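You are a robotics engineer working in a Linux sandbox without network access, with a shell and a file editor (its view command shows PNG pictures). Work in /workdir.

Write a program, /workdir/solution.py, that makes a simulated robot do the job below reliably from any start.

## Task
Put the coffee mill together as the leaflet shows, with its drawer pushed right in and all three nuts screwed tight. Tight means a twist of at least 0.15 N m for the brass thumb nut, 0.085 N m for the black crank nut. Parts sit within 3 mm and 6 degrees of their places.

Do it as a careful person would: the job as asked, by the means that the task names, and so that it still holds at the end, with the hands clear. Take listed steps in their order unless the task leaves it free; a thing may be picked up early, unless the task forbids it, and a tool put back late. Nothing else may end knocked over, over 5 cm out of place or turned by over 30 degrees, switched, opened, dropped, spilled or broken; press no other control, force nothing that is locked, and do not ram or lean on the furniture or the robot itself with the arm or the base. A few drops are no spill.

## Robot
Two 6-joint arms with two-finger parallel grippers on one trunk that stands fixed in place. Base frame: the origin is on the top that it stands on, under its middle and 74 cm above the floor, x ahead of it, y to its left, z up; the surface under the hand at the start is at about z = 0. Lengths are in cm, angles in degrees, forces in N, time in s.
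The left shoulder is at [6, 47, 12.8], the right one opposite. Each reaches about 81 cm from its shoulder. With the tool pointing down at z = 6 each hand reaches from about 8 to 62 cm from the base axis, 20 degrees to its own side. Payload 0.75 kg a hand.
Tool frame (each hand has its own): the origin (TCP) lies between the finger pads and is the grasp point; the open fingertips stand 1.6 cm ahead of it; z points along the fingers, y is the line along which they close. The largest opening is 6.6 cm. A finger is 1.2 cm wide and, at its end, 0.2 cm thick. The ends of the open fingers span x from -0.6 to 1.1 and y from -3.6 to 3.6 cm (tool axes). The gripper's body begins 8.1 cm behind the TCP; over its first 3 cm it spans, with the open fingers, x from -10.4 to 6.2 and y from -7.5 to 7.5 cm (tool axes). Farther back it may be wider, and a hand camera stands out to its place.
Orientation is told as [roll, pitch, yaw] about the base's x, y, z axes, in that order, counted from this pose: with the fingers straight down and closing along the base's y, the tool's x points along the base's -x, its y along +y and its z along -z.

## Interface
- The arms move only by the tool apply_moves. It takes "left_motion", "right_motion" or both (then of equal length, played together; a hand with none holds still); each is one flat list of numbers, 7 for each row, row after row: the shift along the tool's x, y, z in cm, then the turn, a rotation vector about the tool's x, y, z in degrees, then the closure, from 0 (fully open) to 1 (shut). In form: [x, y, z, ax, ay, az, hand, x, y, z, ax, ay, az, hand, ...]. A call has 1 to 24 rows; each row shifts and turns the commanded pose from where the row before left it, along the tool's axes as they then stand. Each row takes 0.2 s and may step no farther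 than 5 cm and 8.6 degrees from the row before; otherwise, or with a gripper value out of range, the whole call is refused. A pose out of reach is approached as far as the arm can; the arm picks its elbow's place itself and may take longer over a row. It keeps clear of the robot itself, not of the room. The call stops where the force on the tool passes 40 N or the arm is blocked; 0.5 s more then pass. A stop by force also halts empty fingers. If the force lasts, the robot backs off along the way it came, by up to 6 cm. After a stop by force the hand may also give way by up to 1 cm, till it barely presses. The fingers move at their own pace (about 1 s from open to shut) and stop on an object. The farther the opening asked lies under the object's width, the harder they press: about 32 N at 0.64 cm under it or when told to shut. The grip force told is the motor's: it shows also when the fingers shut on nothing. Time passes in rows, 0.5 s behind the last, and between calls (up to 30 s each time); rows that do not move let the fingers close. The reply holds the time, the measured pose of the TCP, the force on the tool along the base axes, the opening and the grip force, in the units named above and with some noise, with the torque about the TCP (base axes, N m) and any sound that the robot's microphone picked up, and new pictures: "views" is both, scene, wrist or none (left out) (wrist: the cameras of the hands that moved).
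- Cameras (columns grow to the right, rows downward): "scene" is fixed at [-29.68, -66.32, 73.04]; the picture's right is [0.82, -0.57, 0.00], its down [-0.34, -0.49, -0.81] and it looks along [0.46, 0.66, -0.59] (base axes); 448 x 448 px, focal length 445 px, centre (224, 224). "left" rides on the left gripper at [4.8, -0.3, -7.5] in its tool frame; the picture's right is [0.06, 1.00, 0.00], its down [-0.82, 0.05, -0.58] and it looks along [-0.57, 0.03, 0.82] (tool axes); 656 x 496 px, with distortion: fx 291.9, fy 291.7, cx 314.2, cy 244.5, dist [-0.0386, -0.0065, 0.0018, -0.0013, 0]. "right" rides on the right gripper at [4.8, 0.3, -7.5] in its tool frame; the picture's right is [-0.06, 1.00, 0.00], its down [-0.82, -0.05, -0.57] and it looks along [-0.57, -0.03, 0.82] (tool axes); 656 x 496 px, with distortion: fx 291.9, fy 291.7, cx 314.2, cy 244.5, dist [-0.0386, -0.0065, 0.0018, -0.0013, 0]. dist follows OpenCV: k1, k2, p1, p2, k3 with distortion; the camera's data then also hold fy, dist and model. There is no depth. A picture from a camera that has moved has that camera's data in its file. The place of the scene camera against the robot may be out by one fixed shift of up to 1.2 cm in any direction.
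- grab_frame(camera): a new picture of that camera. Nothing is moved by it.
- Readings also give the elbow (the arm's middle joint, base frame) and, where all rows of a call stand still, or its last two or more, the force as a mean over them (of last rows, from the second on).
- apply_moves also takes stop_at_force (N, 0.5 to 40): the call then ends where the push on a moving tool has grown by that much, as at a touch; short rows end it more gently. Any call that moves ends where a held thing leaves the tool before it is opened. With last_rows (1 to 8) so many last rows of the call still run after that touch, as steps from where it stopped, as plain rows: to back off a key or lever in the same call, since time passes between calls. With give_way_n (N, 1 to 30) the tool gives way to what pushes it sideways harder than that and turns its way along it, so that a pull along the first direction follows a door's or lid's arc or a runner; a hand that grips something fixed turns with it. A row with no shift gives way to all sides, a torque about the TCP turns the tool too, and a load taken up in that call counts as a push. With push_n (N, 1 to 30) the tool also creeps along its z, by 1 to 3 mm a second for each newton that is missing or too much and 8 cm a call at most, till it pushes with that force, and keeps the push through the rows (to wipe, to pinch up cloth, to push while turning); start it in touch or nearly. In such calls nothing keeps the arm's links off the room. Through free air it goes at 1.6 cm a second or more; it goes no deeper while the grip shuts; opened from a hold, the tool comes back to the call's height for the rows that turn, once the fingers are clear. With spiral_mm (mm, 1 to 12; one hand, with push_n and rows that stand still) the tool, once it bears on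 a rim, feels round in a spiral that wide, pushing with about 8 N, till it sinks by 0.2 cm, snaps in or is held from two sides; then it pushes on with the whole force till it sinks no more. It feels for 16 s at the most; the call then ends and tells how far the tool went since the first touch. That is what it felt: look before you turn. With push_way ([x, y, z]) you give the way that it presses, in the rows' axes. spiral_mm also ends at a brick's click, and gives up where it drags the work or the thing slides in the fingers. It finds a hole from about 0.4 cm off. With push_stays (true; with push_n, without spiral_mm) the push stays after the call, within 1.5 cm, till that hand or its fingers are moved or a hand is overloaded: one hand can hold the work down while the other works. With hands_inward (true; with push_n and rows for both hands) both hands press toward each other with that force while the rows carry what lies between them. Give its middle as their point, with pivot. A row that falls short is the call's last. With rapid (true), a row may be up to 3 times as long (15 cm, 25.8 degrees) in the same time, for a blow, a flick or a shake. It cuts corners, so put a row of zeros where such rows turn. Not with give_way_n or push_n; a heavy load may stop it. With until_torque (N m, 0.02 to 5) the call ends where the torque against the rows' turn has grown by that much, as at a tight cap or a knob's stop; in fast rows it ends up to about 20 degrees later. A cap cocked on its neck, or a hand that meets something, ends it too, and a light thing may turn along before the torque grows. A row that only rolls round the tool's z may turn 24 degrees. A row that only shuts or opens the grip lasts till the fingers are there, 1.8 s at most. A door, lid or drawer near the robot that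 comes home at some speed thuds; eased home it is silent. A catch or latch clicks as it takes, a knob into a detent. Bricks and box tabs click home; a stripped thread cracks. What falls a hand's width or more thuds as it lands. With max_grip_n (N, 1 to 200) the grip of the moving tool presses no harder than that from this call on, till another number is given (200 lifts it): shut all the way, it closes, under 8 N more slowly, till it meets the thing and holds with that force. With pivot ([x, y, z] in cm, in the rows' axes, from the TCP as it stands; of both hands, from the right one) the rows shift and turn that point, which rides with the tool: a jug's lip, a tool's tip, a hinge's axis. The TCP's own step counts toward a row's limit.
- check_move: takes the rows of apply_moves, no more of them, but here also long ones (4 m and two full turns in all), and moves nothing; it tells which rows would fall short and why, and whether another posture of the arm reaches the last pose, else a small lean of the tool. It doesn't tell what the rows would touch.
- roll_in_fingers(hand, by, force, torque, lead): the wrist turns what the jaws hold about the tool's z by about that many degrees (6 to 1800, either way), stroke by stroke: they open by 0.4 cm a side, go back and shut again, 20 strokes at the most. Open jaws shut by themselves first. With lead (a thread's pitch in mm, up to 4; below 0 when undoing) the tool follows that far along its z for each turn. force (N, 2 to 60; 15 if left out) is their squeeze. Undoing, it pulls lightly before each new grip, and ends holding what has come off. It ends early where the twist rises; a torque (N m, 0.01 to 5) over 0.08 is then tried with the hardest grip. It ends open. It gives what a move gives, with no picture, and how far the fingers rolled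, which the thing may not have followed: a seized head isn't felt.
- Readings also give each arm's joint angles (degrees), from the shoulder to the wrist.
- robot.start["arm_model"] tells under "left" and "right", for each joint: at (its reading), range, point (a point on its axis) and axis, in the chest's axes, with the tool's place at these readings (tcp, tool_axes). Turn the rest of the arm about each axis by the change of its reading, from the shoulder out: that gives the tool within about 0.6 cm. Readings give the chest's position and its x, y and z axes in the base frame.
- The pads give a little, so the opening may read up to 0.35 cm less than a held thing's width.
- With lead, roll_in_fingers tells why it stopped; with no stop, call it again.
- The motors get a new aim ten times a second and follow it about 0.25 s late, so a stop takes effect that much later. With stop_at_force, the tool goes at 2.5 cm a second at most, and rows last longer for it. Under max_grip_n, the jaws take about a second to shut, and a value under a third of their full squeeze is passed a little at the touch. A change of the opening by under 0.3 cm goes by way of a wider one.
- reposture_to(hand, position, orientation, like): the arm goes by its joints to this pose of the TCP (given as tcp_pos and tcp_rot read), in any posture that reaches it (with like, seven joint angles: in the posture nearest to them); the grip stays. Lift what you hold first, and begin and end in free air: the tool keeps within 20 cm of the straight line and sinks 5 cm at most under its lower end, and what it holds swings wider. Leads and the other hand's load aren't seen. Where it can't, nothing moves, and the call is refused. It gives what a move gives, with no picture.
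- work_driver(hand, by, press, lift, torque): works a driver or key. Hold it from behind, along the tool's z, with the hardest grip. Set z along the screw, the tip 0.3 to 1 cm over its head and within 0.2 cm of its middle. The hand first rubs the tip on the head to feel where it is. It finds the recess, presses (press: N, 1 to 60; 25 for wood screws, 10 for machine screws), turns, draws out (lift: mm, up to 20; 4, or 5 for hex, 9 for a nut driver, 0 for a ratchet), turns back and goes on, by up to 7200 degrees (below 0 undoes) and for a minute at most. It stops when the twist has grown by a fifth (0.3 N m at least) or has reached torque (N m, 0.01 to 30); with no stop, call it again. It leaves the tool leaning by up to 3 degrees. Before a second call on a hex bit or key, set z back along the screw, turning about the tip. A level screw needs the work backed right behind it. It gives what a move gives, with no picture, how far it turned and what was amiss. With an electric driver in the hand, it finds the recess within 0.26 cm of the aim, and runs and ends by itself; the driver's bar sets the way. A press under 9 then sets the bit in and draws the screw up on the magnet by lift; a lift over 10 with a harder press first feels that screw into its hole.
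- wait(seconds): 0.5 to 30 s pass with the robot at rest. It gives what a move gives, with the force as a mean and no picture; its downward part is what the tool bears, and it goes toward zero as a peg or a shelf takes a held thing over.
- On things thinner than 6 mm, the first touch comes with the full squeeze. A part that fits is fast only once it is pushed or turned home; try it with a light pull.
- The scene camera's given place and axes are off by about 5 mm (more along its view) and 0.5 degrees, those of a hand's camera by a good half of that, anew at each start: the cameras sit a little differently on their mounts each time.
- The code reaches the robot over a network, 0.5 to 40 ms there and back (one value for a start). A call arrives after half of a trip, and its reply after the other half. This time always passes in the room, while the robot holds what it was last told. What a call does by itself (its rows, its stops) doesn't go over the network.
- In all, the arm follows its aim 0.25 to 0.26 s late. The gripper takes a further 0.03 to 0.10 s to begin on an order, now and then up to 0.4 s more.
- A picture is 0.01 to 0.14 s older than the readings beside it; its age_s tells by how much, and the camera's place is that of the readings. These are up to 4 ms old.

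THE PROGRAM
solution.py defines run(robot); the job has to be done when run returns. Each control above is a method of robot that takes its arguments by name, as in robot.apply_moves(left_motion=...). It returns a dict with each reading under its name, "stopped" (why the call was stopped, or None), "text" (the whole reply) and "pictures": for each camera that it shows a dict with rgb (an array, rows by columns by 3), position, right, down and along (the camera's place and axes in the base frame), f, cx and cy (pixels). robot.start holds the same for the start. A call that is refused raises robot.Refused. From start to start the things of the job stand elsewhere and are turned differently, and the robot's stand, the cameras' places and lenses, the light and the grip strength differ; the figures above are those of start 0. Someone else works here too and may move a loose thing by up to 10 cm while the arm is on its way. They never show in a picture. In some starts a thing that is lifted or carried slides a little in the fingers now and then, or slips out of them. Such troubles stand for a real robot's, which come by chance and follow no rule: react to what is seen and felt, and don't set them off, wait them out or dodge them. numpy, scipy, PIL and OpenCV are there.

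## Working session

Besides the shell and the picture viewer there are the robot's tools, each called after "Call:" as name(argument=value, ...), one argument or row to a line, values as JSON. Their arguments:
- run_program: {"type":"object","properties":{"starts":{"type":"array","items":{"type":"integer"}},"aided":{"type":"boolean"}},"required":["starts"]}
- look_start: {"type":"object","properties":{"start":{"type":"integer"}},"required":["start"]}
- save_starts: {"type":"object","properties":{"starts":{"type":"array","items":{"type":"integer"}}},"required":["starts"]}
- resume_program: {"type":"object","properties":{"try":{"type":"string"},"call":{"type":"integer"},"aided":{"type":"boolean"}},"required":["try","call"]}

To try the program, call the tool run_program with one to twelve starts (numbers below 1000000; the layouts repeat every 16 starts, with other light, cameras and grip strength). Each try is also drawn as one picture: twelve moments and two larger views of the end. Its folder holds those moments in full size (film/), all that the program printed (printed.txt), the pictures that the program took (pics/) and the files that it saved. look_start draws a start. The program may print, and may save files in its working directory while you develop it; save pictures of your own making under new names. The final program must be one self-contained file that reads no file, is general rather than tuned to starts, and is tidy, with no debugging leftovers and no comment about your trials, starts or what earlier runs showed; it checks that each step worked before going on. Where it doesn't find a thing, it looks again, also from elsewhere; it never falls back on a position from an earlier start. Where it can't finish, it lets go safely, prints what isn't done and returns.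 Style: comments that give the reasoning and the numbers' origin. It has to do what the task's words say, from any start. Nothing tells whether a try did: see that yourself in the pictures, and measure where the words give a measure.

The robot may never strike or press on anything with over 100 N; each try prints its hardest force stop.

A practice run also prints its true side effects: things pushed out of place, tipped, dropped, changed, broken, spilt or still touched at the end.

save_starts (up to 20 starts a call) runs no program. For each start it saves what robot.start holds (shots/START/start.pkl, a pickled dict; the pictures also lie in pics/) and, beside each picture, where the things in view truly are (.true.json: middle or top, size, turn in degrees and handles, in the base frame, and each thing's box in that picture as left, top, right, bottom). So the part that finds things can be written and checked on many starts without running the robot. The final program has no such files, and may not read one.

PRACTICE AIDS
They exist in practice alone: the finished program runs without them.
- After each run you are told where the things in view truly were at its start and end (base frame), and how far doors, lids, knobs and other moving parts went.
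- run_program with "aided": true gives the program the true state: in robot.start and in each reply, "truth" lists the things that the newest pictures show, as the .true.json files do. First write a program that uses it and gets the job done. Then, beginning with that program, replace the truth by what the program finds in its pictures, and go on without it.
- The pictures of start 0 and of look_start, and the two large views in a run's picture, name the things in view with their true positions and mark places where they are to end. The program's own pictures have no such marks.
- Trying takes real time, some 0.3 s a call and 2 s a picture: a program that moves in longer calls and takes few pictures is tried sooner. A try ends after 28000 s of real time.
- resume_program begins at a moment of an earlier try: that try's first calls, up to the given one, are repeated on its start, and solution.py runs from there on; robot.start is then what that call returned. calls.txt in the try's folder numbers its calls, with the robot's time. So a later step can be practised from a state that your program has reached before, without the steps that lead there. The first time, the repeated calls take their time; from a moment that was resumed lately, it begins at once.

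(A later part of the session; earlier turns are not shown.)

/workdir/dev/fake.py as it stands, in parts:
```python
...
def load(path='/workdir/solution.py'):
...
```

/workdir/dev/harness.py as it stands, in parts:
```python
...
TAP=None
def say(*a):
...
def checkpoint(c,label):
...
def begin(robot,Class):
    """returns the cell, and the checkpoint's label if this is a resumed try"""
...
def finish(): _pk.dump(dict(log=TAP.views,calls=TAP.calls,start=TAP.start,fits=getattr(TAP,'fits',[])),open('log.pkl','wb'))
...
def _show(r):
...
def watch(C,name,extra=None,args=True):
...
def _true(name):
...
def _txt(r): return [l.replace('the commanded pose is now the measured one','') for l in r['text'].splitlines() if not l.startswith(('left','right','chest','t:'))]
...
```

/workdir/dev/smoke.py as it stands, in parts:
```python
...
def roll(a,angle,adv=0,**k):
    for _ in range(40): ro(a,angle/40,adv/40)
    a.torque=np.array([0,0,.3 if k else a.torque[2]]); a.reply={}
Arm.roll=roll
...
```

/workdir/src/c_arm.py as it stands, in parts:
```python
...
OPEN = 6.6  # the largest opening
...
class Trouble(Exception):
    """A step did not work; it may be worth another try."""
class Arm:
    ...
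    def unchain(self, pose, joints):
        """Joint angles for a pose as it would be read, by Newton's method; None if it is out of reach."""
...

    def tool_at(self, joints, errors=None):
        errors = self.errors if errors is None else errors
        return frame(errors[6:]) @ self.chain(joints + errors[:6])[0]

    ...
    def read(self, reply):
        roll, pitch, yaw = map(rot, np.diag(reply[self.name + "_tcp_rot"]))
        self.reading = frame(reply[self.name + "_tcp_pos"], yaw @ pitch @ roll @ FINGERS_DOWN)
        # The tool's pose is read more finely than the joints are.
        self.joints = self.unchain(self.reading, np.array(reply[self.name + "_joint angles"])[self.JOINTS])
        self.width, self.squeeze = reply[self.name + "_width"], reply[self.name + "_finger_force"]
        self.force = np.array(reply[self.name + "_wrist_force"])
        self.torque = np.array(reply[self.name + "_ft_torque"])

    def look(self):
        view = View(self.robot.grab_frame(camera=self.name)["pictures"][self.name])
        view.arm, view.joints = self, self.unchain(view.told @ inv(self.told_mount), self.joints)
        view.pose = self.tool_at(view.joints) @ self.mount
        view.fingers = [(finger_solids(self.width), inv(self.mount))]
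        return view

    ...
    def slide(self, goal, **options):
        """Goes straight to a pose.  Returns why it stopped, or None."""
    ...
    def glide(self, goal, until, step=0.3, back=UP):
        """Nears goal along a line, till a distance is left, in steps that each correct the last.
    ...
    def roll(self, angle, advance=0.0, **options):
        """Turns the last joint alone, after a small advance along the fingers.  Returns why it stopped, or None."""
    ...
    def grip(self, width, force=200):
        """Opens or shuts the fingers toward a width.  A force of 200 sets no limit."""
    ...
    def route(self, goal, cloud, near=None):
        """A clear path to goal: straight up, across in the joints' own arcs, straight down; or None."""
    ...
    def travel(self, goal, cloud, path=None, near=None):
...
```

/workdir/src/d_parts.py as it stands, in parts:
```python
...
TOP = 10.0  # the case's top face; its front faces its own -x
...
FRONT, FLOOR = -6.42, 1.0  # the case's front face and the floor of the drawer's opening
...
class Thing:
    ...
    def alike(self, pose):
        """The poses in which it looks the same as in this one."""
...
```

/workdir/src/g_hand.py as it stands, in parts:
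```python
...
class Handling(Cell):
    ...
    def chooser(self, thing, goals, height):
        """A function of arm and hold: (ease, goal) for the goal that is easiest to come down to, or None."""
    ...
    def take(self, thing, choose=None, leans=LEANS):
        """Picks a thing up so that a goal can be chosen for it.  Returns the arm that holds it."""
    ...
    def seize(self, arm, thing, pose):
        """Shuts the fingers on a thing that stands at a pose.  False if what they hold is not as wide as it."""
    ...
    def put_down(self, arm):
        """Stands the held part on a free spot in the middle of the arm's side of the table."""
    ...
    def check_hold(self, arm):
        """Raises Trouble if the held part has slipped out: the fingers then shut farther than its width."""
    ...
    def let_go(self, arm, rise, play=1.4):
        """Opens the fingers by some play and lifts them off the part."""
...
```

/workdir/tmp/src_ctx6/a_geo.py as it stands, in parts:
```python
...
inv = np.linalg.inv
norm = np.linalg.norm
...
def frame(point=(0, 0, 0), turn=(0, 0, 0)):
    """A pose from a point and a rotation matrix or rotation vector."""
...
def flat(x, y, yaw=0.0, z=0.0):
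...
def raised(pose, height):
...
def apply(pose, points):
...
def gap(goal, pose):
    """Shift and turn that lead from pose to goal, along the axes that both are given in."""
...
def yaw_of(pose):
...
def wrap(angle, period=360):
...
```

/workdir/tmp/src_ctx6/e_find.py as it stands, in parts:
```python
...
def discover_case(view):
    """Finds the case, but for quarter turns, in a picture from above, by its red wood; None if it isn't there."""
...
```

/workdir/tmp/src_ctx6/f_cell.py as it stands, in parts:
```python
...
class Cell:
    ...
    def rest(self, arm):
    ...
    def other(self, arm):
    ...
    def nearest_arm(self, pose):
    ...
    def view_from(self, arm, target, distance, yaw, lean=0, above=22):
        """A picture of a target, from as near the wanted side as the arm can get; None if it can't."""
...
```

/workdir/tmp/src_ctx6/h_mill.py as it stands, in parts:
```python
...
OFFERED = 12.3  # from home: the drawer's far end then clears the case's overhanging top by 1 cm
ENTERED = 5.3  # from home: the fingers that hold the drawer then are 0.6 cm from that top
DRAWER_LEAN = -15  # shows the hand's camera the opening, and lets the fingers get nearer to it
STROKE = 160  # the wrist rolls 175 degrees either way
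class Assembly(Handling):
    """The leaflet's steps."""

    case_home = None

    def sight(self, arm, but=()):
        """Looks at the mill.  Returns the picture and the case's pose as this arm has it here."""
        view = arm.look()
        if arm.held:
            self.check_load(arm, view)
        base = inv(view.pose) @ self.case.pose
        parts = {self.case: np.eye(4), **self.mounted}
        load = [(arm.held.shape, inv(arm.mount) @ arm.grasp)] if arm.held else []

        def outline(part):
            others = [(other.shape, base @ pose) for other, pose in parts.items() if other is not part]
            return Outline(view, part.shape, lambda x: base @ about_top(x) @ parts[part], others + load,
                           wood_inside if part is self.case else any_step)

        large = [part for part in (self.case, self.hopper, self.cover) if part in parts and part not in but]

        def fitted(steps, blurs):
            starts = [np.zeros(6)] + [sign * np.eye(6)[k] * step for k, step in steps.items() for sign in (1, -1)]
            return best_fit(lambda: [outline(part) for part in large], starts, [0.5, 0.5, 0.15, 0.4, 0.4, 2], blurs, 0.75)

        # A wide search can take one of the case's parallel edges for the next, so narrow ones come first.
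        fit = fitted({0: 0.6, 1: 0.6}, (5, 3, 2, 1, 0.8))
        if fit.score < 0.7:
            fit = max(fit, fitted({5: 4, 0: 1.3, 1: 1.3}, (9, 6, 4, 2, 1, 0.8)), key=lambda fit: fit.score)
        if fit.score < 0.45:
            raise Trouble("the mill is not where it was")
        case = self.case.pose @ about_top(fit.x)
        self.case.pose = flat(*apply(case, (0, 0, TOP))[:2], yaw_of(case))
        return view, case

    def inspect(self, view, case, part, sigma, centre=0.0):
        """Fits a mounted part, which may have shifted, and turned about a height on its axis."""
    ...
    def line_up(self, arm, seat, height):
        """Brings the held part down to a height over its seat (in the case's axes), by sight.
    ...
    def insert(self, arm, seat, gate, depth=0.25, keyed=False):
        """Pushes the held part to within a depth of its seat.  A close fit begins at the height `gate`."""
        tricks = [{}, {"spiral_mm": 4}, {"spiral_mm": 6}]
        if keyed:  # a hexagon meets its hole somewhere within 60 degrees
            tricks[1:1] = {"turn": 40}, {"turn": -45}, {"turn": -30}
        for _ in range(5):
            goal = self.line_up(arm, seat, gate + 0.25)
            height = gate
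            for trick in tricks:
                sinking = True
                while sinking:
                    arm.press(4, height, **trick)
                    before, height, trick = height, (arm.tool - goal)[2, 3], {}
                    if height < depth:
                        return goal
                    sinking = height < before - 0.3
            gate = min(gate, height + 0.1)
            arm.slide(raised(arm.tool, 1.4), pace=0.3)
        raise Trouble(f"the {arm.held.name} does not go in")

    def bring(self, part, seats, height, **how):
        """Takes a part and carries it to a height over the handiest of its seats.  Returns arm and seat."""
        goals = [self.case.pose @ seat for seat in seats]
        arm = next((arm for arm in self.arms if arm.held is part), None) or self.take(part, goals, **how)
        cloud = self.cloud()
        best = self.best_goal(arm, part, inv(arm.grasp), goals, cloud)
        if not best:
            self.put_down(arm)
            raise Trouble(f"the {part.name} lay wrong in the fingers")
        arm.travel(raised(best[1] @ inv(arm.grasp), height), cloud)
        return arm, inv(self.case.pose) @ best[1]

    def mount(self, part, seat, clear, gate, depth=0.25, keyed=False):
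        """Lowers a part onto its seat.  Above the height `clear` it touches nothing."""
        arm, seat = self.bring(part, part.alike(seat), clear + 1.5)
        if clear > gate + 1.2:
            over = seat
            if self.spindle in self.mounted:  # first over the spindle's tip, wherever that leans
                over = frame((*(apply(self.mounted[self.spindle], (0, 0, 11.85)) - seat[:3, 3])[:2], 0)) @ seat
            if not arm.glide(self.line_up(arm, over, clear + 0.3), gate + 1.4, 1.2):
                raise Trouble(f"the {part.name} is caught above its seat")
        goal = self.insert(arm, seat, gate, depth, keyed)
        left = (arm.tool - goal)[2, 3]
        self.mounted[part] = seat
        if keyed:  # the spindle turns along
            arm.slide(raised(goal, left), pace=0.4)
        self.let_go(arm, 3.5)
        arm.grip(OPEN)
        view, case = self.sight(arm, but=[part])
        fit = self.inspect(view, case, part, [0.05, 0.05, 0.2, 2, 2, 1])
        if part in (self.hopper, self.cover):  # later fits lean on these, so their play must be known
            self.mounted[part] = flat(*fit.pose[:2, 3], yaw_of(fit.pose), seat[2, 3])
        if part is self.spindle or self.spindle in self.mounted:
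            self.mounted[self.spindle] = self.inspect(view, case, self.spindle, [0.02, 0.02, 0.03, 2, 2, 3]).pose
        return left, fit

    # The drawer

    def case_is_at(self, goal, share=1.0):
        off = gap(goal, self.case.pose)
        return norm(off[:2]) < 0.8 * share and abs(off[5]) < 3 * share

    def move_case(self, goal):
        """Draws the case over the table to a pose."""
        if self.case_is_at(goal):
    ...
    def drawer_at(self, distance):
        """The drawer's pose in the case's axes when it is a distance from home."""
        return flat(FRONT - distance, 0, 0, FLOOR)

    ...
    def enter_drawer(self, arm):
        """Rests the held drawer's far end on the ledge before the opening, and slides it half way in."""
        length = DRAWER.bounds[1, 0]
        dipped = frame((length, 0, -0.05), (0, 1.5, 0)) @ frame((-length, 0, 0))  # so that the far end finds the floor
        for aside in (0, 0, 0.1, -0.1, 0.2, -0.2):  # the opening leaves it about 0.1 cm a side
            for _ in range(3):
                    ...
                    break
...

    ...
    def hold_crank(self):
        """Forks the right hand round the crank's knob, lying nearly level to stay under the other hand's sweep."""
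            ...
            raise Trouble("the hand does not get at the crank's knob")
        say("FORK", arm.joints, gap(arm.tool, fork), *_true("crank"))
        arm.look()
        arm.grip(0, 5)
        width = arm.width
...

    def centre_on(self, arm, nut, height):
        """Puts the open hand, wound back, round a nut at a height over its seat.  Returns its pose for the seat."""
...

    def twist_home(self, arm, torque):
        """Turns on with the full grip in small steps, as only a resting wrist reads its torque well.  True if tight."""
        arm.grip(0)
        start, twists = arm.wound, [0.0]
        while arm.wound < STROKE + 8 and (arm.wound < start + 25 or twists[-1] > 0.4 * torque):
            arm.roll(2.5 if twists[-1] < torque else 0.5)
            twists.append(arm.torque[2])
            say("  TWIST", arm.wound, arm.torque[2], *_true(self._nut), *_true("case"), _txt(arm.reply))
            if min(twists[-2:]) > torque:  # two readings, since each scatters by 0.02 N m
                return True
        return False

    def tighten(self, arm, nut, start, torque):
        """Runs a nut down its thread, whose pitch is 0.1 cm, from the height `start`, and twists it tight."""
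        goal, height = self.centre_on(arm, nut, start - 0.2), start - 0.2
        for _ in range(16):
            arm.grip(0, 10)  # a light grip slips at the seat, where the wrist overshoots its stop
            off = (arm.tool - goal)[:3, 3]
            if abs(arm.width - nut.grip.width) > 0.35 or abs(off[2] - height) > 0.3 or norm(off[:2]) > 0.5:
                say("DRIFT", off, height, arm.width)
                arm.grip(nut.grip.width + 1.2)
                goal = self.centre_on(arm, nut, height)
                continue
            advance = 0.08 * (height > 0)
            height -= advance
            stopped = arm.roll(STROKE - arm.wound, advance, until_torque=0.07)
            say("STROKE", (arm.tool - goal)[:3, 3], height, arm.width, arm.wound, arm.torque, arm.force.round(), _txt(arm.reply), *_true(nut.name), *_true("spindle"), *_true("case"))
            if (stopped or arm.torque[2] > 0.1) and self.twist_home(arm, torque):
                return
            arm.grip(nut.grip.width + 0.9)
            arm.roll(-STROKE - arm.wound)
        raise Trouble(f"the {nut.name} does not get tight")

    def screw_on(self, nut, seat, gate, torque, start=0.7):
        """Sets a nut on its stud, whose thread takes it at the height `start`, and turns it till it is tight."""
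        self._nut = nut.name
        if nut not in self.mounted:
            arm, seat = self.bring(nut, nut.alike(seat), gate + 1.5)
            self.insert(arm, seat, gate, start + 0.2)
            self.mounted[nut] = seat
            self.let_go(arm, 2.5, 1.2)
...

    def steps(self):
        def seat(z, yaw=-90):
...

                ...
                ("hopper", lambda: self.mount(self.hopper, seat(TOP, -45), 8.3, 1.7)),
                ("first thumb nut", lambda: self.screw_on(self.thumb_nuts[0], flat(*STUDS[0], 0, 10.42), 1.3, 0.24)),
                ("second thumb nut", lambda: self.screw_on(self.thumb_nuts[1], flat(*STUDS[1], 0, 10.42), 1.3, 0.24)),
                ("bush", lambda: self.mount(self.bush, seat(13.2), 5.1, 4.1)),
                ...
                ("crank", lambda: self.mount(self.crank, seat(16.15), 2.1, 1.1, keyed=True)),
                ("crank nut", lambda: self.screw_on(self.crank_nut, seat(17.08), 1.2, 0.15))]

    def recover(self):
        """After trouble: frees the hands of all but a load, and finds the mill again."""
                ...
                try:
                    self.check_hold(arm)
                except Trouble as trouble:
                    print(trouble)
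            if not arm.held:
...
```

```bash
cd /workdir; python - <<'E'
def sub(path,old,new):
    s=open(path).read(); assert s.count(old)==1,(path,s.count(old),old[:60]); open(path,'w').write(s.replace(old,new))
def between(path,a,b,new):
    s=open(path).read(); i=s.index(a); j=s.index(b,i) if b else len(s); open(path,'w').write(s[:i]+new+s[j:])
h='src/h_mill.py'
sub(h,'''    case_home = None
''','''    case_home, case_lost = None, False
''')
sub(h,'''        if fit.score < 0.45:
            raise''','''        if fit.score < 0.45:
            self.case_lost = True
            raise''')
sub(h,'''                    if height < depth:
                        return goal''','''                    self.check_hold(arm)
                    if height < depth:
                        return goal''')
between(h,'    def bring(self','    # The drawer','''    def bring(self, part, seats, height, **how):
        """Takes a part and carries it to a height over the handiest of its seats.  Returns arm and seat."""
        choose = self.chooser(part, [self.case.pose @ seat for seat in seats], height)
        arm = next((arm for arm in self.arms if arm.held is part), None) or self.take(part, choose, **how)
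        best, cloud = choose(arm, inv(arm.grasp)), self.cloud()
        path = best and arm.route(raised(best[1] @ inv(arm.grasp), height), cloud)
        if not path:
            self.put_down(arm)
            raise Trouble(f"the {part.name} lay wrong in the fingers")
        arm.travel(None, cloud, path)
        return arm, inv(self.case.pose) @ best[1]

    def check_seat(self, arm, part, slack=0.35):
        """Looks whether a part that has been let go sits right, and again from higher up if it seems not to.

        Returns that, and where it is.  The fit puts well seated parts up to 0.15 cm high and 4 degrees aslant.
        """
        arm.grip(OPEN)
        for rise in (0, 2.5):
            if rise:
                arm.slide(raised(arm.tool, rise))
            view, case = self.sight(arm, but=[part])
            fit = self.inspect(view, case, part, [0.05, 0.05, slack * 0.6, 2, 2, 1])
            if fit.score > 0.5 and fit.x[2] < slack and norm(fit.x[3:5]) < 5:
                if part in (self.hopper, self.cover):  # later fits lean on these, so their play must be known
                    self.mounted[part] = flat(*fit.pose[:2, 3], yaw_of(fit.pose), self.mounted[part][2, 3])
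                if self.spindle in self.mounted:
                    self.mounted[self.spindle] = self.inspect(view, case, self.spindle, [0.02, 0.02, 0.03, 2, 2, 3]).pose
                return True, case @ fit.pose
        return False, case @ fit.pose

    def mount(self, part, seat, clear, gate, depth=0.25, keyed=False):
        """Lowers a part onto its seat.  Above the height `clear` it touches nothing."""
        arm, seat = self.bring(part, part.alike(seat), clear + 1.5)
        if clear > gate + 1.2:
            over = seat
            if self.spindle in self.mounted:  # first over the spindle's tip, wherever that leans
                over = frame((*(apply(self.mounted[self.spindle], (0, 0, 11.85)) - seat[:3, 3])[:2], 0)) @ seat
            if not arm.glide(self.line_up(arm, over, clear + 0.3), gate + 1.4, 1.2):
                raise Trouble(f"the {part.name} is caught above its seat")
        for _ in range(3):
            goal = self.insert(arm, seat, gate, depth, keyed)
            if keyed:  # turned back to the seat's heading, it takes the spindle along
                arm.slide(raised(goal, (arm.tool - goal)[2, 3]), pace=0.4)
            self.mounted[part], left_at = seat, arm.tool
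            self.let_go(arm, 3.5)
            seated, pose = self.check_seat(arm, part)
            if seated:
                return
            del self.mounted[part]  # it is cocked: draw it out again
            arm.grip(part.grip.width + 1.4)
            arm.glide(left_at, 0, 1)
            if not self.seize(arm, part, pose):
                break
            arm.slide(raised(arm.tool, gate + 0.5), pace=0.3)
        raise Trouble(f"the {part.name} does not sit right")

''')
sub(h,'''        return flat(FRONT - distance, 0, 0, FLOOR)''','''        return flat(FRONT - distance, 0, 0, LEDGE)''')
sub(h,'''frame((length, 0, -0.05), (0, 1.5, 0))''','''frame((length, 0, -0.15), (0, 2, 0))''')
sub(h,'''ENTERED = 5.3''','''LEDGE = 1.2  # the height at which the drawer runs
ENTERED = 5.3''')
between(h,'    def twist_home(self','    def steps(self','''    def twist_home(self, arm, torque):
        """Turns on with the full grip in small steps, as only a resting wrist reads its torque well.  True if tight."""
        arm.grip(0)
        start, twists = arm.wound, [0.0] * 4  # each reading scatters by 0.02 N m, so four are averaged
        while arm.wound < STROKE + 8 and (arm.wound < start + 25 or np.mean(twists[-4:]) > 0.4 * torque):
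            arm.roll(2.5)
            twists.append(-arm.torque @ arm.reading[:3, 2])
            say("  TWIST", arm.wound, twists[-1], *_true(self._nut), *_true("spindle"), *_true("crank"), _txt(arm.reply))
            if np.mean(twists[-4:]) > torque:
                return True
        return False

    def tighten(self, arm, nut, height, torque):
        """Runs a nut down its thread, whose pitch is 0.1 cm, from a height over its seat, and twists it tight."""
        goal, misses = self.centre_on(arm, nut, height), 0
        for _ in range(18):
            arm.grip(0, 10)  # a light grip slips at the seat, where the wrist overshoots its stop
            off = (arm.tool - goal)[:3, 3]
            misses = misses + 1 if arm.width < nut.grip.width - 0.6 else 0
            if misses > 1:
                del self.mounted[nut]
                raise Trouble(f"the {nut.name} is not on its thread")
            if abs(arm.width - nut.grip.width) > 0.35 or abs(off[2] - height) > 0.5 or norm(off[:2]) > 0.5:
                say("DRIFT", off, height, arm.width)
                arm.grip(nut.grip.width + 1.2)
                goal = self.centre_on(arm, nut, height)
                continue
            sink = 0.08 * (height > 0)
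            advance = np.clip(off[2] - height + sink, -0.1, 0.25)  # the aim wanders a little from call to call
            height -= sink
            stopped = arm.roll(STROKE - arm.wound, advance, until_torque=0.07)
            say("STROKE", (arm.tool - goal)[:3, 3], height, arm.width, arm.wound, arm.torque, arm.force.round(), _txt(arm.reply), *_true(nut.name), *_true("spindle"), *_true("case"))
            if (stopped or -arm.torque @ arm.reading[:3, 2] > 0.1) and self.twist_home(arm, torque):
                return
            arm.grip(nut.grip.width + 0.9)
            arm.roll(-STROKE - arm.wound)
        raise Trouble(f"the {nut.name} does not get tight")

    def screw_on(self, nut, seat, gate, torque):
        """Sets a nut on its stud, whose thread takes it 0.7 cm over its seat, and turns it till it is tight."""
        self._nut = nut.name
        if nut not in self.mounted:
            arm, seat = self.bring(nut, nut.alike(seat), gate + 1.5)
            self.insert(arm, seat, gate, 0.9)
            self.mounted[nut] = seat
            self.let_go(arm, 2.5, 1.2)
        if nut is self.crank_nut:  # the spindle would turn along
            self.hold_crank()
            arm = self.left
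        else:
            arm = self.nearest_arm(self.case.pose @ seat)
            self.rest(self.other(arm))
        self.tighten(arm, nut, 0.5, torque)
        if nut is self.crank_nut:
            # The fork has yielded by some 6 degrees, and the spindle, with 13 degrees of play either way in crank and
            # collar, is wedged 4 past it.  Turning the tight nut back and forth sets them all straight again.
            self.right.lead = np.zeros(6)
            self.right.grip(self.right.width + 2.5)
            arm.roll(-(6 + 4 + 2 * 13))
            arm.roll(13)
            say("SETTLED", *_true("spindle"), *_true("collar"), *_true("crank"), *_true("crank nut"))
        self.let_go(arm, 3.5)
        if not self.check_seat(arm, nut, 0.6)[0]:
            raise Trouble(f"the {nut.name} is not down on its seat")

''')
sub(h,'10.42), 1.3, 0.24)),\n                ("second','10.42), 1.3, 0.21)),\n                ("second')
sub(h,'10.42), 1.3, 0.24)),','10.42), 1.3, 0.21)),')
sub(h,'''seat(17.08), 1.2, 0.15))]''','''seat(17.08), 1.2, 0.12)),
                ("hands clear", self.withdraw)]''')
between(h,'    def recover(self',None,'''    def withdraw(self):
        """Takes both hands out of the way, with any load; empty fingers first open round what they may be at."""
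        for arm in self.arms:
            if not arm.held:
                arm.grip(arm.width + 1.4)
            self.rest(arm)

    def find_case(self):
        """Finds a case that has been moved.  It is taken to have turned by less than 45 degrees."""
        self.withdraw()
        for arm, yaw in itertools.product(self.arms, (-70, -25)):
            if not arm.held:
                self.rest(self.other(arm))
                view = self.view_from(arm, apply(self.case.pose, (0, 0, TOP)), 27, yaw * arm.side, above=12)
                fit = view and discover_case(view)
                if fit:
                    turn = wrap(yaw_of(fit.pose) - yaw_of(self.case.pose), 90)
                    self.case.pose = flat(*apply(fit.pose, (0, 0, TOP))[:2], yaw_of(self.case.pose) + turn)
                    self.case_lost = False
                    return
        raise Trouble("the mill is nowhere to be seen")

    def recover(self):
        """After trouble: learns whether a load is still held, frees empty hands, and finds the mill if it is lost."""
        for arm in self.arms:
            if arm.held:
                arm.grip(0)
                self.check_hold(arm)
        if not any(arm.held for arm in self.arms):
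            self.withdraw()
        if self.case_lost:
            self.find_case()
''')
E
grep -n "def discover_case" -A10 src/e_find.py | head -3
```

```text
65:def discover_case(view):
66-    """Finds the case, but for quarter turns, in a picture from above, by its red wood; None if it isn't there."""
67-    redness = ramp(np.log((view.smooth[..., 0] + 8) / (view.smooth[..., 1] + 8)), 0.1, 0.3)
```

```bash
cd /workdir; python - <<'E'
def sub(path,old,new):
    s=open(path).read(); assert s.count(old)==1,(path,s.count(old),old[:60]); open(path,'w').write(s.replace(old,new))
def between(path,a,b,new):
    s=open(path).read(); i=s.index(a); j=s.index(b,i) if b else len(s); open(path,'w').write(s[:i]+new+s[j:])
h='src/h_mill.py'
sub(h,'''        say("FORK", arm.joints, gap(arm.tool, fork), *_true("crank"))
        arm.look()
''','''        say("FORK", arm.joints, gap(arm.tool, fork), *_true("crank"))
''')
sub(h,'''            if abs(arm.width - nut.grip.width) > 0.35 or abs(off[2] - height) > 0.5 or norm(off[:2]) > 0.5:
''','''            level = max(height - 0.5, -0.2) < off[2] < height + 0.5  # any lower, they would pinch what is under it
            if not level or norm(off[:2]) > 0.5 or abs(arm.width - nut.grip.width) > 0.35:
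''')
sub(h,'''            sink = 0.08 * (height > 0)''','''            sink = min(0.08, height)''')
sub(h,'''            self.right.lead = np.zeros(6)
''','')
sub(h,'''            arm.roll(-(6 + 4 + 2 * 13))''','''            arm.roll(-min(6 + 4 + 2 * 13, arm.wound + STROKE + 10))''')
sub(h,'''            raise Trouble(f"the {nut.name} is not down on its seat")
''','''            raise Trouble(f"the {nut.name} is not down on its seat")
        if nut is self.crank_nut:
            self.rest(self.left)
            self.let_go(self.right, 3.5)
''')
between(h,'    def find_case(self',None,'''    def find_case(self):
        """Looks from above for a case that may have been moved.  It is taken to have turned by under 45 degrees."""
        self.withdraw()
        for arm, yaw in itertools.product(self.arms, (-70, -25)):
            if not arm.held:
                self.rest(self.other(arm))
                view = self.view_from(arm, apply(self.case.pose, (0, 0, TOP)), 27, yaw * arm.side, above=12)
                fit = view and discover_case(view)
                if fit:
                    turn = wrap(yaw_of(fit.pose) - yaw_of(self.case.pose), 90)
                    self.case.pose = flat(*apply(fit.pose, (0, 0, TOP))[:2], yaw_of(self.case.pose) + turn)
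                    return

    def recover(self):
        """After trouble: learns whether a load is still held, frees empty hands, and finds the mill if it is lost."""
        for arm in self.arms:
            if arm.held:
                arm.grip(0)
                try:
                    self.check_hold(arm)
                except Trouble as trouble:
                    print(trouble)
        if not any(arm.held for arm in self.arms):
            self.withdraw()
        if self.case_lost:
            self.find_case()
            self.case_lost = False

    def give_up(self):
        for arm in self.arms:
            if arm.held:
                self.put_down(arm)
        self.withdraw()

    def persist(self, step):
        """Does a step, with up to five new beginnings.  False if it never works."""
        for attempt in range(6):
            try:
                if attempt:
                    self.recover()
                step()
                return True
            except (Trouble, self.robot.Refused) as trouble:
                print(trouble)
        return False


def run(robot):
    job = Assembly(robot)
    steps = job.steps()
    while steps and job.persist(steps[0][1]):
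        del steps[0]
    if steps:
        job.persist(job.give_up)
        print("Not done:", ", ".join(name for name, _ in steps))
    else:
        print("The mill is put together.")
''')
c='src/c_arm.py'
sub(c,'''    def tool_at(self''','''    def refined(self, pose, joints):
        """Joint angles from the reading of the tool's pose, which is finer than their own."""
        finer = self.unchain(pose, joints)
        return joints if finer is None else finer

    def tool_at(self''')
sub(c,'''        # The tool's pose is read more finely than the joints are.
        self.joints = self.unchain(self.reading,''','''        self.joints = self.refined(self.reading,''')
sub(c,'''self, self.unchain(view.told''','''self, self.refined(view.told''')
E
cat > dev/main.py <<'E'
_run=run
def print(*a,**k):
    if a and isinstance(a[0],Exception): say('TROUBLE',repr(a[0]),_tb.format_exc().splitlines()[-4:-1:2]); _bi.print('TROUBLE',TAP.tag,str(a[0])[:70],end='; ')
    else: _bi.print(*a,**k)
def run(robot):
    global Assembly
    cfg=_js.load(open('/workdir/tmp/dev.json')); Class=Assembly; c,label=begin(robot,Assembly); TAP.fits=[]; TAP.cell=c; t0=_tm.process_time()
    cfg.update(cfg.get(_os.getcwd().split('start')[-1],{})); TAP.cap=cfg.get('cap',1e9)
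    steps=c.steps(); names=[n for n,_ in steps]
    steps=[(n,f) for n,f in steps[names.index(label)+1 if label else 0:names.index(cfg.get('until',names[-1]))+1] if not any(n.startswith(s) for s in cfg.get('skip',()))]
    def tagged(name,f):
        def g():
            TAP.tag=name; f(); say('DONE',name,'cpu %.0f'%(_tm.process_time()-t0)); checkpoint(c,name)
        return g
    c.steps=lambda:[(n,tagged(n,f)) for n,f in steps]
    Assembly=lambda robot:c
    try: _run(robot); _bi.print('t %.0f'%TAP.t)
    except Exception as e:
        say(_tb.format_exc()); _bi.print('FAILED',TAP.tag,repr(e)[:150])
    finally: Assembly=Class; finish()
E
python - <<'E'
s=open('/workdir/dev/harness.py').read()
s+='''watch(Assembly,'check_seat')
watch(Assembly,'find_case',lambda s,r:(_show(s.case.pose),*_true('case')))
'''
open('/workdir/dev/harness.py','w').write(s)
s=open('/workdir/dev/smoke.py').read()
s=s.replace("a.torque=np.array([0,0,.3 if k else a.torque[2]])","a.torque=np.array([0,0,.3 if k or angle==2.5 else a.torque[2]])")
open('/workdir/dev/smoke.py','w').write(s)
E
cat dev/lg.py | head -30; cat dev/t26.py | head -30; cd dev; for n in 0 1; do timeout 500 python smoke.py $n; echo; done
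```

```text
import sys,os; sys.path.insert(0,'/workdir/dev')
from dbg import *
import fake
os.system('cd /workdir; cat src/[a-z]_*.py > tmp/sol_%d.py'%os.getpid()); S=fake.load('/workdir/tmp/sol_%d.py'%os.getpid()); os.remove('/workdir/tmp/sol_%d.py'%os.getpid())
globals().update({k:v for k,v in vars(S).items() if k[0]!='_'})
class R: pass
class Log:
    def __init__(s,run):
        D=s.D=pickle.load(open(f'/workdir/runs/{run}/log.pkl','rb')); r=R(); r.start=D['start']; s.arms={n:Arm(r,n) for n in('left','right')}; s.calls=D.get('calls'); s.log=D['log']
    def view(s,d):
        if isinstance(d,int): d=[e for e in s.log if e['n']==d][0]
        p=dict(d['pic']); a=s.arms[d['name']]
        if p['rgb'].ndim<3: p['rgb']=cv2.imdecode(p['rgb'],1)
        a.joints,a.width,a.errors=d['joints'],d['width'],d['errors']; a.mount=d.get('mount',a.mount); a.robot=R(); a.robot.grab_frame=lambda camera:{'pictures':{camera:p}}
        v=a.look(); v.tag,v.n,v.truth,v.d=d['tag'],d.get('n'),d['truth'],d; return v
    def views(s,tag=None): return [s.view(d) for d in s.log if tag is None or d['tag']==tag]
SH={'spindle block':BLOCK,'spindle':SPINDLE,'drawer':DRAWER,'ring burr':BURR,'iron hopper':HOPPER,'bush':BUSH,'cover':COVER,'collar':COLLAR,'steel crank':CRANK,'thumb nut':THUMB_NUT,'crank nut':CRANK_NUT,'leaflet':LEAFLET,'case':CASE}
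def true_pose(t):
    k=[k for k in SH if k in t['name']][0]; x,y,z=t['centre']; yaw=t['yaw']
    if k=='drawer': return k,flat(x,y,yaw+90)@flat(-4,0)
    if k=='steel crank': return k,flat(x,y,yaw)@flat(-1.1,0)
    if k=='leaflet': return k,flat(x,y,yaw+90)@flat(-9.65,0)
    return k,flat(x,y,yaw+90*(k=='case'),.7*(k=='spindle'))
def crop(v,shape,pose,size=400,pad=16,gamma=.65,tag=None):
    u=v.pixels(apply(inv(v.pose)@pose,shape.corners)); lo,hi=np.clip(u.min(0)-pad,0,[655,495]).astype(int),np.clip(u.max(0)+pad,0,[656,496]).astype(int)
    if (hi-lo).min()<5: return np.zeros((9,9,3),np.uint8)
    return pic(v.rgb[lo[1]:hi[1],lo[0]:hi[0]],size/(hi-lo).max(),gamma,tag)
def target(v):
    key={'hopper':'iron hopper','crank':'steel crank'}.get(v.tag,v.tag)
    P=[p for p in map(true_pose,v.truth) if p[0]==key]
"""offline feasibility of drawer, fork and grasps over all layouts"""
from lg import *
import time,traceback
def cell(n,y=None):
    r=fake.Fake(S,n); c=Assembly(r); T=layout(n); c.surveyed=True; nuts=list(c.thumb_nuts)
    key={'spindle block':c.block,'spindle':c.spindle,'drawer':c.drawer,'ring burr':c.burr,'iron hopper':c.hopper,'bush':c.bush,'cover':c.cover,'collar':c.collar,'steel crank':c.crank,'crank nut':c.crank_nut,'leaflet':c.leaflet,'case':c.case}
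    for k,p in T:
        t=key.get(k) or (nuts.pop(0) if nuts else None)
        if t: t.pose=p
    if c.block.pose is None and c.spindle.pose is not None: c.block.pose=raised(c.spindle.pose,-.7)
    if c.case.pose is None:
        if y is None: return None
        c.case.pose=flat(18.5,y)
    for a in c.arms: c.rest(a)
    return c
if __name__=='__main__':
  for n in map(int,sys.argv[1:]):
    c=cell(n)
    for c in [c] if c else [cell(n,2),cell(n,-3)]:
        t0=time.time()
        try: g=c.room_for_drawer(c.left)
        except Exception as e: print(n,'FAIL',c.case.pose[1,3],traceback.format_exc()[-100:],[t.name for t in c.loose if t.pose is None]); continue
        here=c.case.pose; c.case.pose=g; G=next(c.grasps(c.drawer,[g@c.drawer_at(OFFERED)],[DRAWER_LEAN]),(c.case,np.eye(4)))
        print(n,'case',here[:2,3],'move',gap(g,here)[[0,1,5]],'drawer',c.drawer.pose[:2,3],'%.0f'%yaw_of(c.drawer.pose),G[0].name,'lean %.0f'%(180-tilt_of(G[1])),'%.1fs'%(time.time()-t0))
drawer 58; drawer right in 19; case back in its place 17; spindle 61; ring burr 67; hopper 68; first thumb nut 272; second thumb nut 268; bush 28; cover 74; collar 43; crank 43; crank nut 293; hands clear 5; 
drawer 64; drawer right in 17; case back in its place 18; spindle 61; TROUBLE the ring burr is nowhere to be seen
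ring burr 73; hopper 69; first thumb nut 268; second thumb nut 266; bush 40; cover 70; collar 48; crank 44; crank nut 312; hands clear 5; 
```

Call:
run_program(
  starts=[1,3,4,5,6,8,9,10],
  aided=true,
)

```text
start 1: the program ran to its end; ended at 1178 s after 897 calls; force stops 0; side effects: none; picture: runs/022_start1/film.png
truly, at the start (base frame, cm): small grounds drawer middle [10.5, 16.7, 2.4], turned -90.0 degrees; steel burr spindle middle [1.1, 28.6, 6.6], turned -66.0 degrees; green iron hopper middle [23.8, 22.7, 2.0], turned -95.0 degrees; white bearing bush middle [20.2, -20.6, 1.0], turned -92.0 degrees; brass hopper cover middle [23.8, -13.1, 0.6], turned -86.0 degrees; black notched collar middle [20.5, -26.7, 0.5], turned -92.0 degrees; balanced steel crank middle [15.8, -16.8, 1.6], turned -87.0 degrees; brass thumb nut middle [9.2, -11.1, 1.3], turned -103.0 degrees; brass thumb nut middle [6.2, -18.8, 1.3], turned -110.0 degrees; black crank nut middle [2.5, -28.1, 1.0], turned -71.0 degrees; leaflet middle [41.1, -31.1, 13.3], turned -88.0 degrees
truly, at the end (base frame, cm): small grounds drawer middle [15.7, -0.2, 3.6], turned -93.0 degrees; green iron hopper middle [18.2, -0.4, 12.0], turned 132.0 degrees; brass hopper cover middle [18.2, -0.4, 14.6], turned 46.0 degrees; black notched collar middle [18.2, -0.3, 15.7], turned -105.0 degrees; balanced steel crank middle [18.3, -1.3, 17.6], turned -88.0 degrees; brass thumb nut middle [12.9, 5.6, 11.8], turned -108.0 degrees; brass thumb nut middle [23.5, -6.2, 11.8], turned -97.0 degrees; black crank nut middle [18.2, -0.3, 18.2], turned -96.0 degrees; leaflet middle [41.1, -31.1, 13.3], turned -88.0 degrees; beech spindle block middle [1.1, 28.7, 0.9], turned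 -66.0 degrees; cherry mill case middle [18.2, -0.3, 5.9], turned -93.0 degrees
TROUBLE drawer the drawer does not go in; The mill is put together.
t 1178

start 3: the program ran to its end; ended at 1345 s after 1616 calls; force stops 0; side effects: none; picture: runs/022_start3/film.png
truly, at the start (base frame, cm): small grounds drawer middle [2.5, 19.9, 2.4], turned -91.0 degrees; steel burr spindle middle [3.5, 32.4, 6.6], turned -118.0 degrees; grey ring burr middle [13.7, 27.5, 1.1], turned -81.0 degrees; green iron hopper middle [27.1, 21.5, 2.0], turned -69.0 degrees; white bearing bush middle [14.3, -26.9, 1.0], turned -66.0 degrees; brass hopper cover middle [20.3, -15.2, 0.6], turned -97.0 degrees; black notched collar middle [20.4, -27.1, 0.5], turned -70.0 degrees; balanced steel crank middle [8.2, -14.9, 1.6], turned -86.0 degrees; brass thumb nut middle [2.6, -8.8, 1.3], turned -94.0 degrees; brass thumb nut middle [0.3, -16.4, 1.3], turned -70.0 degrees; black crank nut middle [14.5, -31.7, 1.0], turned -100.0 degrees; leaflet middle [40.4, -25.0, 13.3], turned -87.0 degrees; beech spindle block middle [3.5, 32.4, 0.9], turned -118.0 degrees; cherry mill case middle [18.5, 2.0, 5.9], turned -90.0 degrees
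truly, at the end (base frame, cm): small grounds drawer middle [15.6, 0.5, 3.6], turned -90.0 degrees; steel burr spindle middle [18.1, 0.4, 12.2], turned -149.0 degrees; grey ring burr middle [18.2, 0.4, 9.7], turned -94.0 degrees; green iron hopper middle [18.1, 0.4, 12.0], turned 135.0 degrees; white bearing bush middle [14.3, -26.9, 1.0], turned -66.0 degrees; brass hopper cover middle [20.3, -15.2, 0.6], turned -97.0 degrees; black notched collar middle [20.4, -27.1, 0.5], turned -70.0 degrees; balanced steel crank middle [8.2, -14.9, 1.6], turned -86.0 degrees; brass thumb nut middle [7.7, 5.8, 1.0], turned 87.0 degrees; brass thumb nut middle [0.3, -16.4, 1.3], turned -70.0 degrees; black crank nut middle [14.5, -31.7, 1.0], turned -100.0 degrees; leaflet middle [40.4, -25.0, 13.3], turned -87.0 degrees; beech spindle block middle [3.5, 32.5, 0.9], turned -118.0 degrees
TROUBLE first thumb nut the thumb nut is not on its thread; TROUBLE first thumb nut the thumb nut could not be picked up; TROUBLE first thumb nut the thumb nut is nowhere to be seen; TROUBLE first thumb nut the thumb nut is nowhere to be seen; TROUBLE first thumb nut the thumb nut is nowhere to be seen; TROUBLE first thumb nut the thumb nut could not be picked up; Not done: first thumb nut, second thumb nut, bush, cover, collar, crank, crank nut, hands clear
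t 1345

start 4: the program ran to its end; ended at 533 s after 970 calls; force stops 0; side effects: none; picture: runs/022_start4/film.png
truly, at the start (base frame, cm): small grounds drawer middle [6.3, 16.7, 2.4], turned -83.0 degrees; steel burr spindle middle [4.7, 27.3, 6.6], turned -115.0 degrees; grey ring burr middle [14.2, 27.4, 1.1], turned -72.0 degrees; green iron hopper middle [32.3, 24.0, 2.0], turned -91.0 degrees; white bearing bush middle [11.7, -28.3, 1.0], turned -101.0 degrees; brass hopper cover middle [23.2, -17.0, 0.6], turned -92.0 degrees; black notched collar middle [20.3, -29.6, 0.5], turned -109.0 degrees; balanced steel crank middle [12.1, -15.1, 1.6], turned -123.0 degrees; brass thumb nut middle [7.3, -5.5, 1.3], turned -63.0 degrees; brass thumb nut middle [-1.1, -18.9, 1.3], turned -72.0 degrees; black crank nut middle [1.1, -25.0, 1.0], turned -54.0 degrees; leaflet middle [41.3, -30.7, 13.3], turned -91.0 degrees
truly, at the end (base frame, cm): small grounds drawer middle [15.9, 0.0, 3.6], turned -92.0 degrees; steel burr spindle middle [18.8, -3.7, 11.0], turned -139.0 degrees; grey ring burr middle [14.2, 27.4, 1.1], turned -72.0 degrees; green iron hopper middle [32.3, 24.0, 2.0], turned -91.0 degrees; brass hopper cover middle [23.2, -17.0, 0.6], turned -92.0 degrees; black notched collar middle [20.3, -29.6, 0.5], turned -109.0 degrees; balanced steel crank middle [12.1, -15.1, 1.6], turned -123.0 degrees; brass thumb nut middle [7.3, -5.5, 1.3], turned -63.0 degrees; brass thumb nut middle [-1.1, -18.9, 1.3], turned -72.0 degrees; leaflet middle [41.3, -30.7, 13.3], turned -91.0 degrees; beech spindle block middle [4.8, 27.4, 0.9], turned -115.0 degrees; cherry mill case middle [18.4, -0.1, 5.9], turned -92.0 degrees
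TROUBLE drawer right in the drawer does not go right in; TROUBLE spindle the spindle does not sit right; TROUBLE spindle the left arm has no clear way to [30. 41. 21.]; TROUBLE spindle the left arm has no clear way to [30. 41. 21.]; TROUBLE spindle the left arm has no clear way to [30. 41. 21.]; TROUBLE spindle the left arm has no clear way to [30. 41. 21.]; TROUBLE spindle the left arm has no clear way to [30. 41. 21.]; TROUBLE spindle the left arm has no clear way to [30. 41. 21.]; TROUBLE spindle the left arm has no clear way to [30. 41. 21.]; TROUBLE spindle the left arm has no clear way to [30. 41. 21.]; TROUBLE spindle the left arm has no clear way to [30. 41. 21.]; TROUBLE spindle the left arm has no clear way to [30. 41. 21.]; TROUBLE spindle the left arm has no clear way to [30. 41. 21.]; Not done: spindle, ring burr, hopper, first thumb nut, second thumb nut, bush, cover, collar, crank, crank nut, hands clear
t 529

start 5: the program ran to its end; ended at 416 s after 425 calls; force stops 0; side effects: mill nut1 is still touched; picture: runs/022_start5/film.png
truly, at the start (base frame, cm): small grounds drawer middle [13.4, 17.6, 2.4], turned -92.0 degrees; steel burr spindle middle [6.0, 34.6, 6.6], turned -58.0 degrees; grey ring burr middle [20.0, 29.2, 1.1], turned -60.0 degrees; green iron hopper middle [37.1, 13.5, 2.0], turned -57.0 degrees; white bearing bush middle [5.2, -25.1, 1.0], turned -109.0 degrees; brass hopper cover middle [19.8, -15.0, 0.6], turned -101.0 degrees; black notched collar middle [21.4, -30.6, 0.5], turned -115.0 degrees; balanced steel crank middle [9.2, -15.8, 1.6], turned -111.0 degrees; brass thumb nut middle [1.1, -8.9, 1.3], turned -82.0 degrees; brass thumb nut middle [-3.6, -15.8, 1.3], turned -87.0 degrees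; black crank nut middle [9.2, -31.5, 1.0], turned -80.0 degrees; leaflet middle [41.3, -21.9, 13.3], turned -87.0 degrees; beech spindle block middle [6.0, 34.6, 0.9], turned -58.0 degrees
truly, at the end (base frame, cm): small grounds drawer middle [15.9, 0.1, 3.6], turned -90.0 degrees; steel burr spindle middle [18.4, 0.0, 12.2], turned 91.0 degrees; grey ring burr middle [18.4, 0.0, 9.7], turned -72.0 degrees; green iron hopper middle [18.4, 0.0, 12.0], turned -45.0 degrees; white bearing bush middle [5.2, -25.1, 1.0], turned -109.0 degrees; brass hopper cover middle [19.8, -15.0, 0.6], turned -101.0 degrees; balanced steel crank middle [9.2, -15.8, 1.6], turned -111.0 degrees; brass thumb nut middle [2.5, -5.6, 16.7], turned -73.0 degrees; brass thumb nut middle [-3.6, -15.8, 1.3], turned -87.0 degrees; black crank nut middle [9.2, -31.5, 1.0], turned -80.0 degrees; cherry mill case middle [18.4, 0.0, 5.9], turned -90.0 degrees; beech spindle block middle [5.9, 34.5, 0.9], turned -58.0 degrees; leaflet middle [41.3, -21.9, 13.3], turned -87.0 degrees
TROUBLE first thumb nut row 1 steps farther than a row can; nothing moved; TROUBLE first thumb nut row 1 steps farther than a row can; nothing moved; TROUBLE first thumb nut row 1 steps farther than a row can; nothing moved; TROUBLE first thumb nut row 1 steps farther than a row can; nothing moved; TROUBLE first thumb nut row 1 steps farther than a row can; nothing moved; TROUBLE first thumb nut row 1 steps farther than a row can; nothing moved; TROUBLE first thumb nut row 1 steps farther than a row can; nothing moved; TROUBLE first thumb nut row 1 steps farther than a row can; nothing moved; TROUBLE first thumb nut row 1 steps farther than a row can; nothing moved; TROUBLE first thumb nut row 1 steps farther than a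 row can; nothing moved; TROUBLE first thumb nut row 1 steps farther than a row can; nothing moved; TROUBLE first thumb nut row 1 steps farther than a row can; nothing moved; Not done: first thumb nut, second thumb nut, bush, cover, collar, crank, crank nut, hands clear
t 415

start 6: the program ran to its end; ended at 1104 s after 892 calls; force stops 0; side effects: none; picture: runs/022_start6/film.png
truly, at the start (base frame, cm): small grounds drawer middle [9.3, 17.4, 2.4], turned -118.0 degrees; grey ring burr middle [14.5, 28.9, 1.1], turned -112.0 degrees; green iron hopper middle [37.7, 9.8, 2.0], turned -101.0 degrees; white bearing bush middle [7.1, -23.3, 1.0], turned -108.0 degrees; brass hopper cover middle [24.0, -16.7, 0.6], turned -96.0 degrees; black notched collar middle [23.8, -29.6, 0.5], turned -99.0 degrees; balanced steel crank middle [15.7, -17.8, 1.6], turned -93.0 degrees; brass thumb nut middle [9.0, -14.0, 1.3], turned -74.0 degrees; brass thumb nut middle [1.5, -20.2, 1.3], turned -117.0 degrees; black crank nut middle [0.1, -26.7, 1.0], turned -56.0 degrees; leaflet middle [40.7, -31.7, 13.3], turned -92.0 degrees
truly, at the end (base frame, cm): small grounds drawer middle [16.3, 0.3, 3.6], turned -92.0 degrees; green iron hopper middle [18.8, 0.3, 12.0], turned 133.0 degrees; brass hopper cover middle [18.9, 0.3, 14.6], turned -85.0 degrees; black notched collar middle [18.9, 0.4, 15.7], turned -105.0 degrees; balanced steel crank middle [18.9, -0.6, 17.7], turned -90.0 degrees; brass thumb nut middle [13.4, 6.0, 11.8], turned -66.0 degrees; brass thumb nut middle [24.2, -5.6, 11.8], turned -124.0 degrees; black crank nut middle [18.9, 0.4, 18.2], turned -136.0 degrees; leaflet middle [40.7, -31.7, 13.3], turned -92.0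 degrees; beech spindle block middle [-1.0, 29.6, 0.9], turned -105.0 degrees
TROUBLE drawer the drawer has left the fingers; TROUBLE drawer the drawer does not go in; The mill is put together.
t 1104

start 8: the program ran to its end; ended at 1252 s after 926 calls; force stops 0; side effects: none; picture: runs/022_start8/film.png
truly, at the start (base frame, cm): small grounds drawer middle [16.1, 16.0, 2.4], turned -90.0 degrees; steel burr spindle middle [0.8, 21.7, 6.6], turned -63.0 degrees; grey ring burr middle [17.8, 24.5, 1.1], turned -104.0 degrees; green iron hopper middle [37.3, 10.6, 2.0], turned -91.0 degrees; white bearing bush middle [17.7, -37.2, 1.0], turned -106.0 degrees; brass hopper cover middle [24.6, -18.0, 0.6], turned -98.0 degrees; black notched collar middle [23.7, -33.0, 0.5], turned -58.0 degrees; balanced steel crank middle [13.2, -23.8, 1.6], turned -117.0 degrees; brass thumb nut middle [12.2, -13.4, 1.3], turned -71.0 degrees; brass thumb nut middle [3.1, -10.9, 1.3], turned -117.0 degrees; black crank nut middle [1.3, -31.0, 1.0], turned -59.0 degrees; leaflet middle [41.9, -26.6, 13.3], turned -90.0 degrees
truly, at the end (base frame, cm): small grounds drawer middle [14.9, 0.1, 3.6], turned -98.0 degrees; green iron hopper middle [17.4, -0.3, 12.0], turned 127.0 degrees; brass hopper cover middle [17.4, -0.3, 14.6], turned -96.0 degrees; black notched collar middle [17.4, -0.2, 15.7], turned 14.0 degrees; balanced steel crank middle [17.4, -1.3, 17.6], turned -91.0 degrees; brass thumb nut middle [12.6, 6.1, 11.8], turned -93.0 degrees; brass thumb nut middle [22.1, -6.6, 11.8], turned -96.0 degrees; black crank nut middle [17.5, -0.3, 18.2], turned -75.0 degrees; leaflet middle [41.9, -26.6, 13.3], turned -90.0 degrees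; beech spindle block middle [1.1, 21.9, 0.9], turned -63.0 degrees; cherry mill case middle [17.4, -0.2, 5.9], turned -98.0 degrees
TROUBLE case back in its place the mill is not where it was; The mill is put together.
t 1252

start 9: the program ran to its end; ended at 542 s after 550 calls; force stops 0; side effects: none; picture: runs/022_start9/film.png
truly, at the start (base frame, cm): small grounds drawer middle [3.2, 12.2, 2.4], turned -89.0 degrees; steel burr spindle middle [-0.6, 25.0, 6.6], turned -63.0 degrees; grey ring burr middle [9.8, 27.9, 1.1], turned -119.0 degrees; green iron hopper middle [28.3, 20.6, 2.0], turned -99.0 degrees; white bearing bush middle [13.4, -33.0, 1.0], turned -90.0 degrees; brass hopper cover middle [22.5, -22.4, 0.6], turned -104.0 degrees; black notched collar middle [20.8, -33.6, 0.5], turned -72.0 degrees; balanced steel crank middle [10.4, -23.1, 1.6], turned -115.0 degrees; brass thumb nut middle [4.5, -8.0, 1.3], turned -116.0 degrees; black crank nut middle [3.3, -33.7, 1.0], turned -98.0 degrees; leaflet middle [41.3, -34.8, 13.3], turned -93.0 degrees; cherry mill case middle [18.5, -3.0, 5.9], turned -90.0 degrees
truly, at the end (base frame, cm): small grounds drawer middle [17.4, 1.5, 3.6], turned -122.0 degrees; steel burr spindle middle [-0.6, 25.0, 6.6], turned -63.0 degrees; grey ring burr middle [9.8, 27.9, 1.1], turned -119.0 degrees; green iron hopper middle [28.3, 20.6, 2.0], turned -99.0 degrees; white bearing bush middle [13.4, -33.0, 1.0], turned -90.0 degrees; brass hopper cover middle [22.5, -22.4, 0.6], turned -104.0 degrees; black notched collar middle [20.8, -33.6, 0.5], turned -72.0 degrees; balanced steel crank middle [10.4, -23.1, 1.6], turned -115.0 degrees; brass thumb nut middle [4.5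, -8.0, 1.3], turned -116.0 degrees; brass thumb nut middle [0.7, -21.2, 1.3], turned -123.0 degrees; black crank nut middle [3.3, -33.7, 1.0], turned -98.0 degrees; leaflet middle [41.3, -34.8, 13.3], turned -93.0 degrees; beech spindle block middle [-0.6, 25.0, 0.9], turned -63.0 degrees; cherry mill case middle [19.4, 0.1, 5.9], turned -122.0 degrees
TROUBLE drawer right in the drawer does not go right in; TROUBLE drawer right in the drawer does not go right in; TROUBLE drawer right in the drawer does not go right in; TROUBLE drawer right in the drawer does not go right in; TROUBLE drawer right in the drawer does not go right in; TROUBLE drawer right in the drawer does not go right in; Not done: drawer right in, case back in its place, spindle, ring burr, hopper, first thumb nut, second thumb nut, bush, cover, collar, crank, crank nut, hands clear
t 542

start 10: the program ran to its end; ended at 695 s after 778 calls; force stops 0; side effects: none; picture: runs/022_start10/film.png
truly, at the start (base frame, cm): small grounds drawer middle [9.8, 18.4, 2.4], turned -101.0 degrees; steel burr spindle middle [0.0, 31.0, 6.6], turned -92.0 degrees; grey ring burr middle [8.6, 28.4, 1.1], turned -94.0 degrees; green iron hopper middle [24.8, 21.9, 2.0], turned -98.0 degrees; white bearing bush middle [25.3, -27.2, 1.0], turned -113.0 degrees; brass hopper cover middle [36.3, -2.5, 0.6], turned -111.0 degrees; black notched collar middle [25.1, -15.7, 0.5], turned -101.0 degrees; balanced steel crank middle [14.0, -18.2, 1.6], turned -95.0 degrees; brass thumb nut middle [1.9, -7.5, 1.3], turned -65.0 degrees; brass thumb nut middle [0.9, -16.3, 1.3], turned -61.0 degrees; black crank nut middle [9.8, -31.6, 1.0], turned -85.0 degrees; cherry mill case middle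 [18.5, 2.0, 5.9], turned -90.0 degrees; leaflet middle [40.8, -31.3, 13.3], turned -93.0 degrees
truly, at the end (base frame, cm): small grounds drawer middle [15.9, 0.0, 3.6], turned -90.0 degrees; steel burr spindle middle [18.4, 0.0, 12.2], turned 150.0 degrees; grey ring burr middle [18.3, 0.0, 9.7], turned -108.0 degrees; green iron hopper middle [18.3, -0.1, 12.0], turned 135.0 degrees; white bearing bush middle [25.3, -27.2, 1.0], turned -113.0 degrees; brass hopper cover middle [36.3, -2.5, 0.6], turned -111.0 degrees; black notched collar middle [25.1, -15.7, 0.5], turned -101.0 degrees; balanced steel crank middle [14.0, -18.2, 1.6], turned -95.0 degrees; brass thumb nut middle [1.9, -7.5, 1.3], turned -65.0 degrees; brass thumb nut middle [0.9, -16.3, 1.3], turned -61.0 degrees; black crank nut middle [9.8, -31.6, 1.0], turned -85.0 degrees; leaflet middle [40.8, -31.3, 13.3], turned -93.0 degrees; beech spindle block middle [0.0, 31.0, 0.9], turned -92.0 degrees
TROUBLE first thumb nut the thumb nut could not be picked up; TROUBLE first thumb nut the thumb nut could not be picked up; TROUBLE first thumb nut the thumb nut could not be picked up; TROUBLE first thumb nut the thumb nut could not be picked up; TROUBLE first thumb nut the thumb nut could not be picked up; TROUBLE first thumb nut the thumb nut could not be picked up; Not done: first thumb nut, second thumb nut, bush, cover, collar, crank, crank nut, hands clear
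t 695
```

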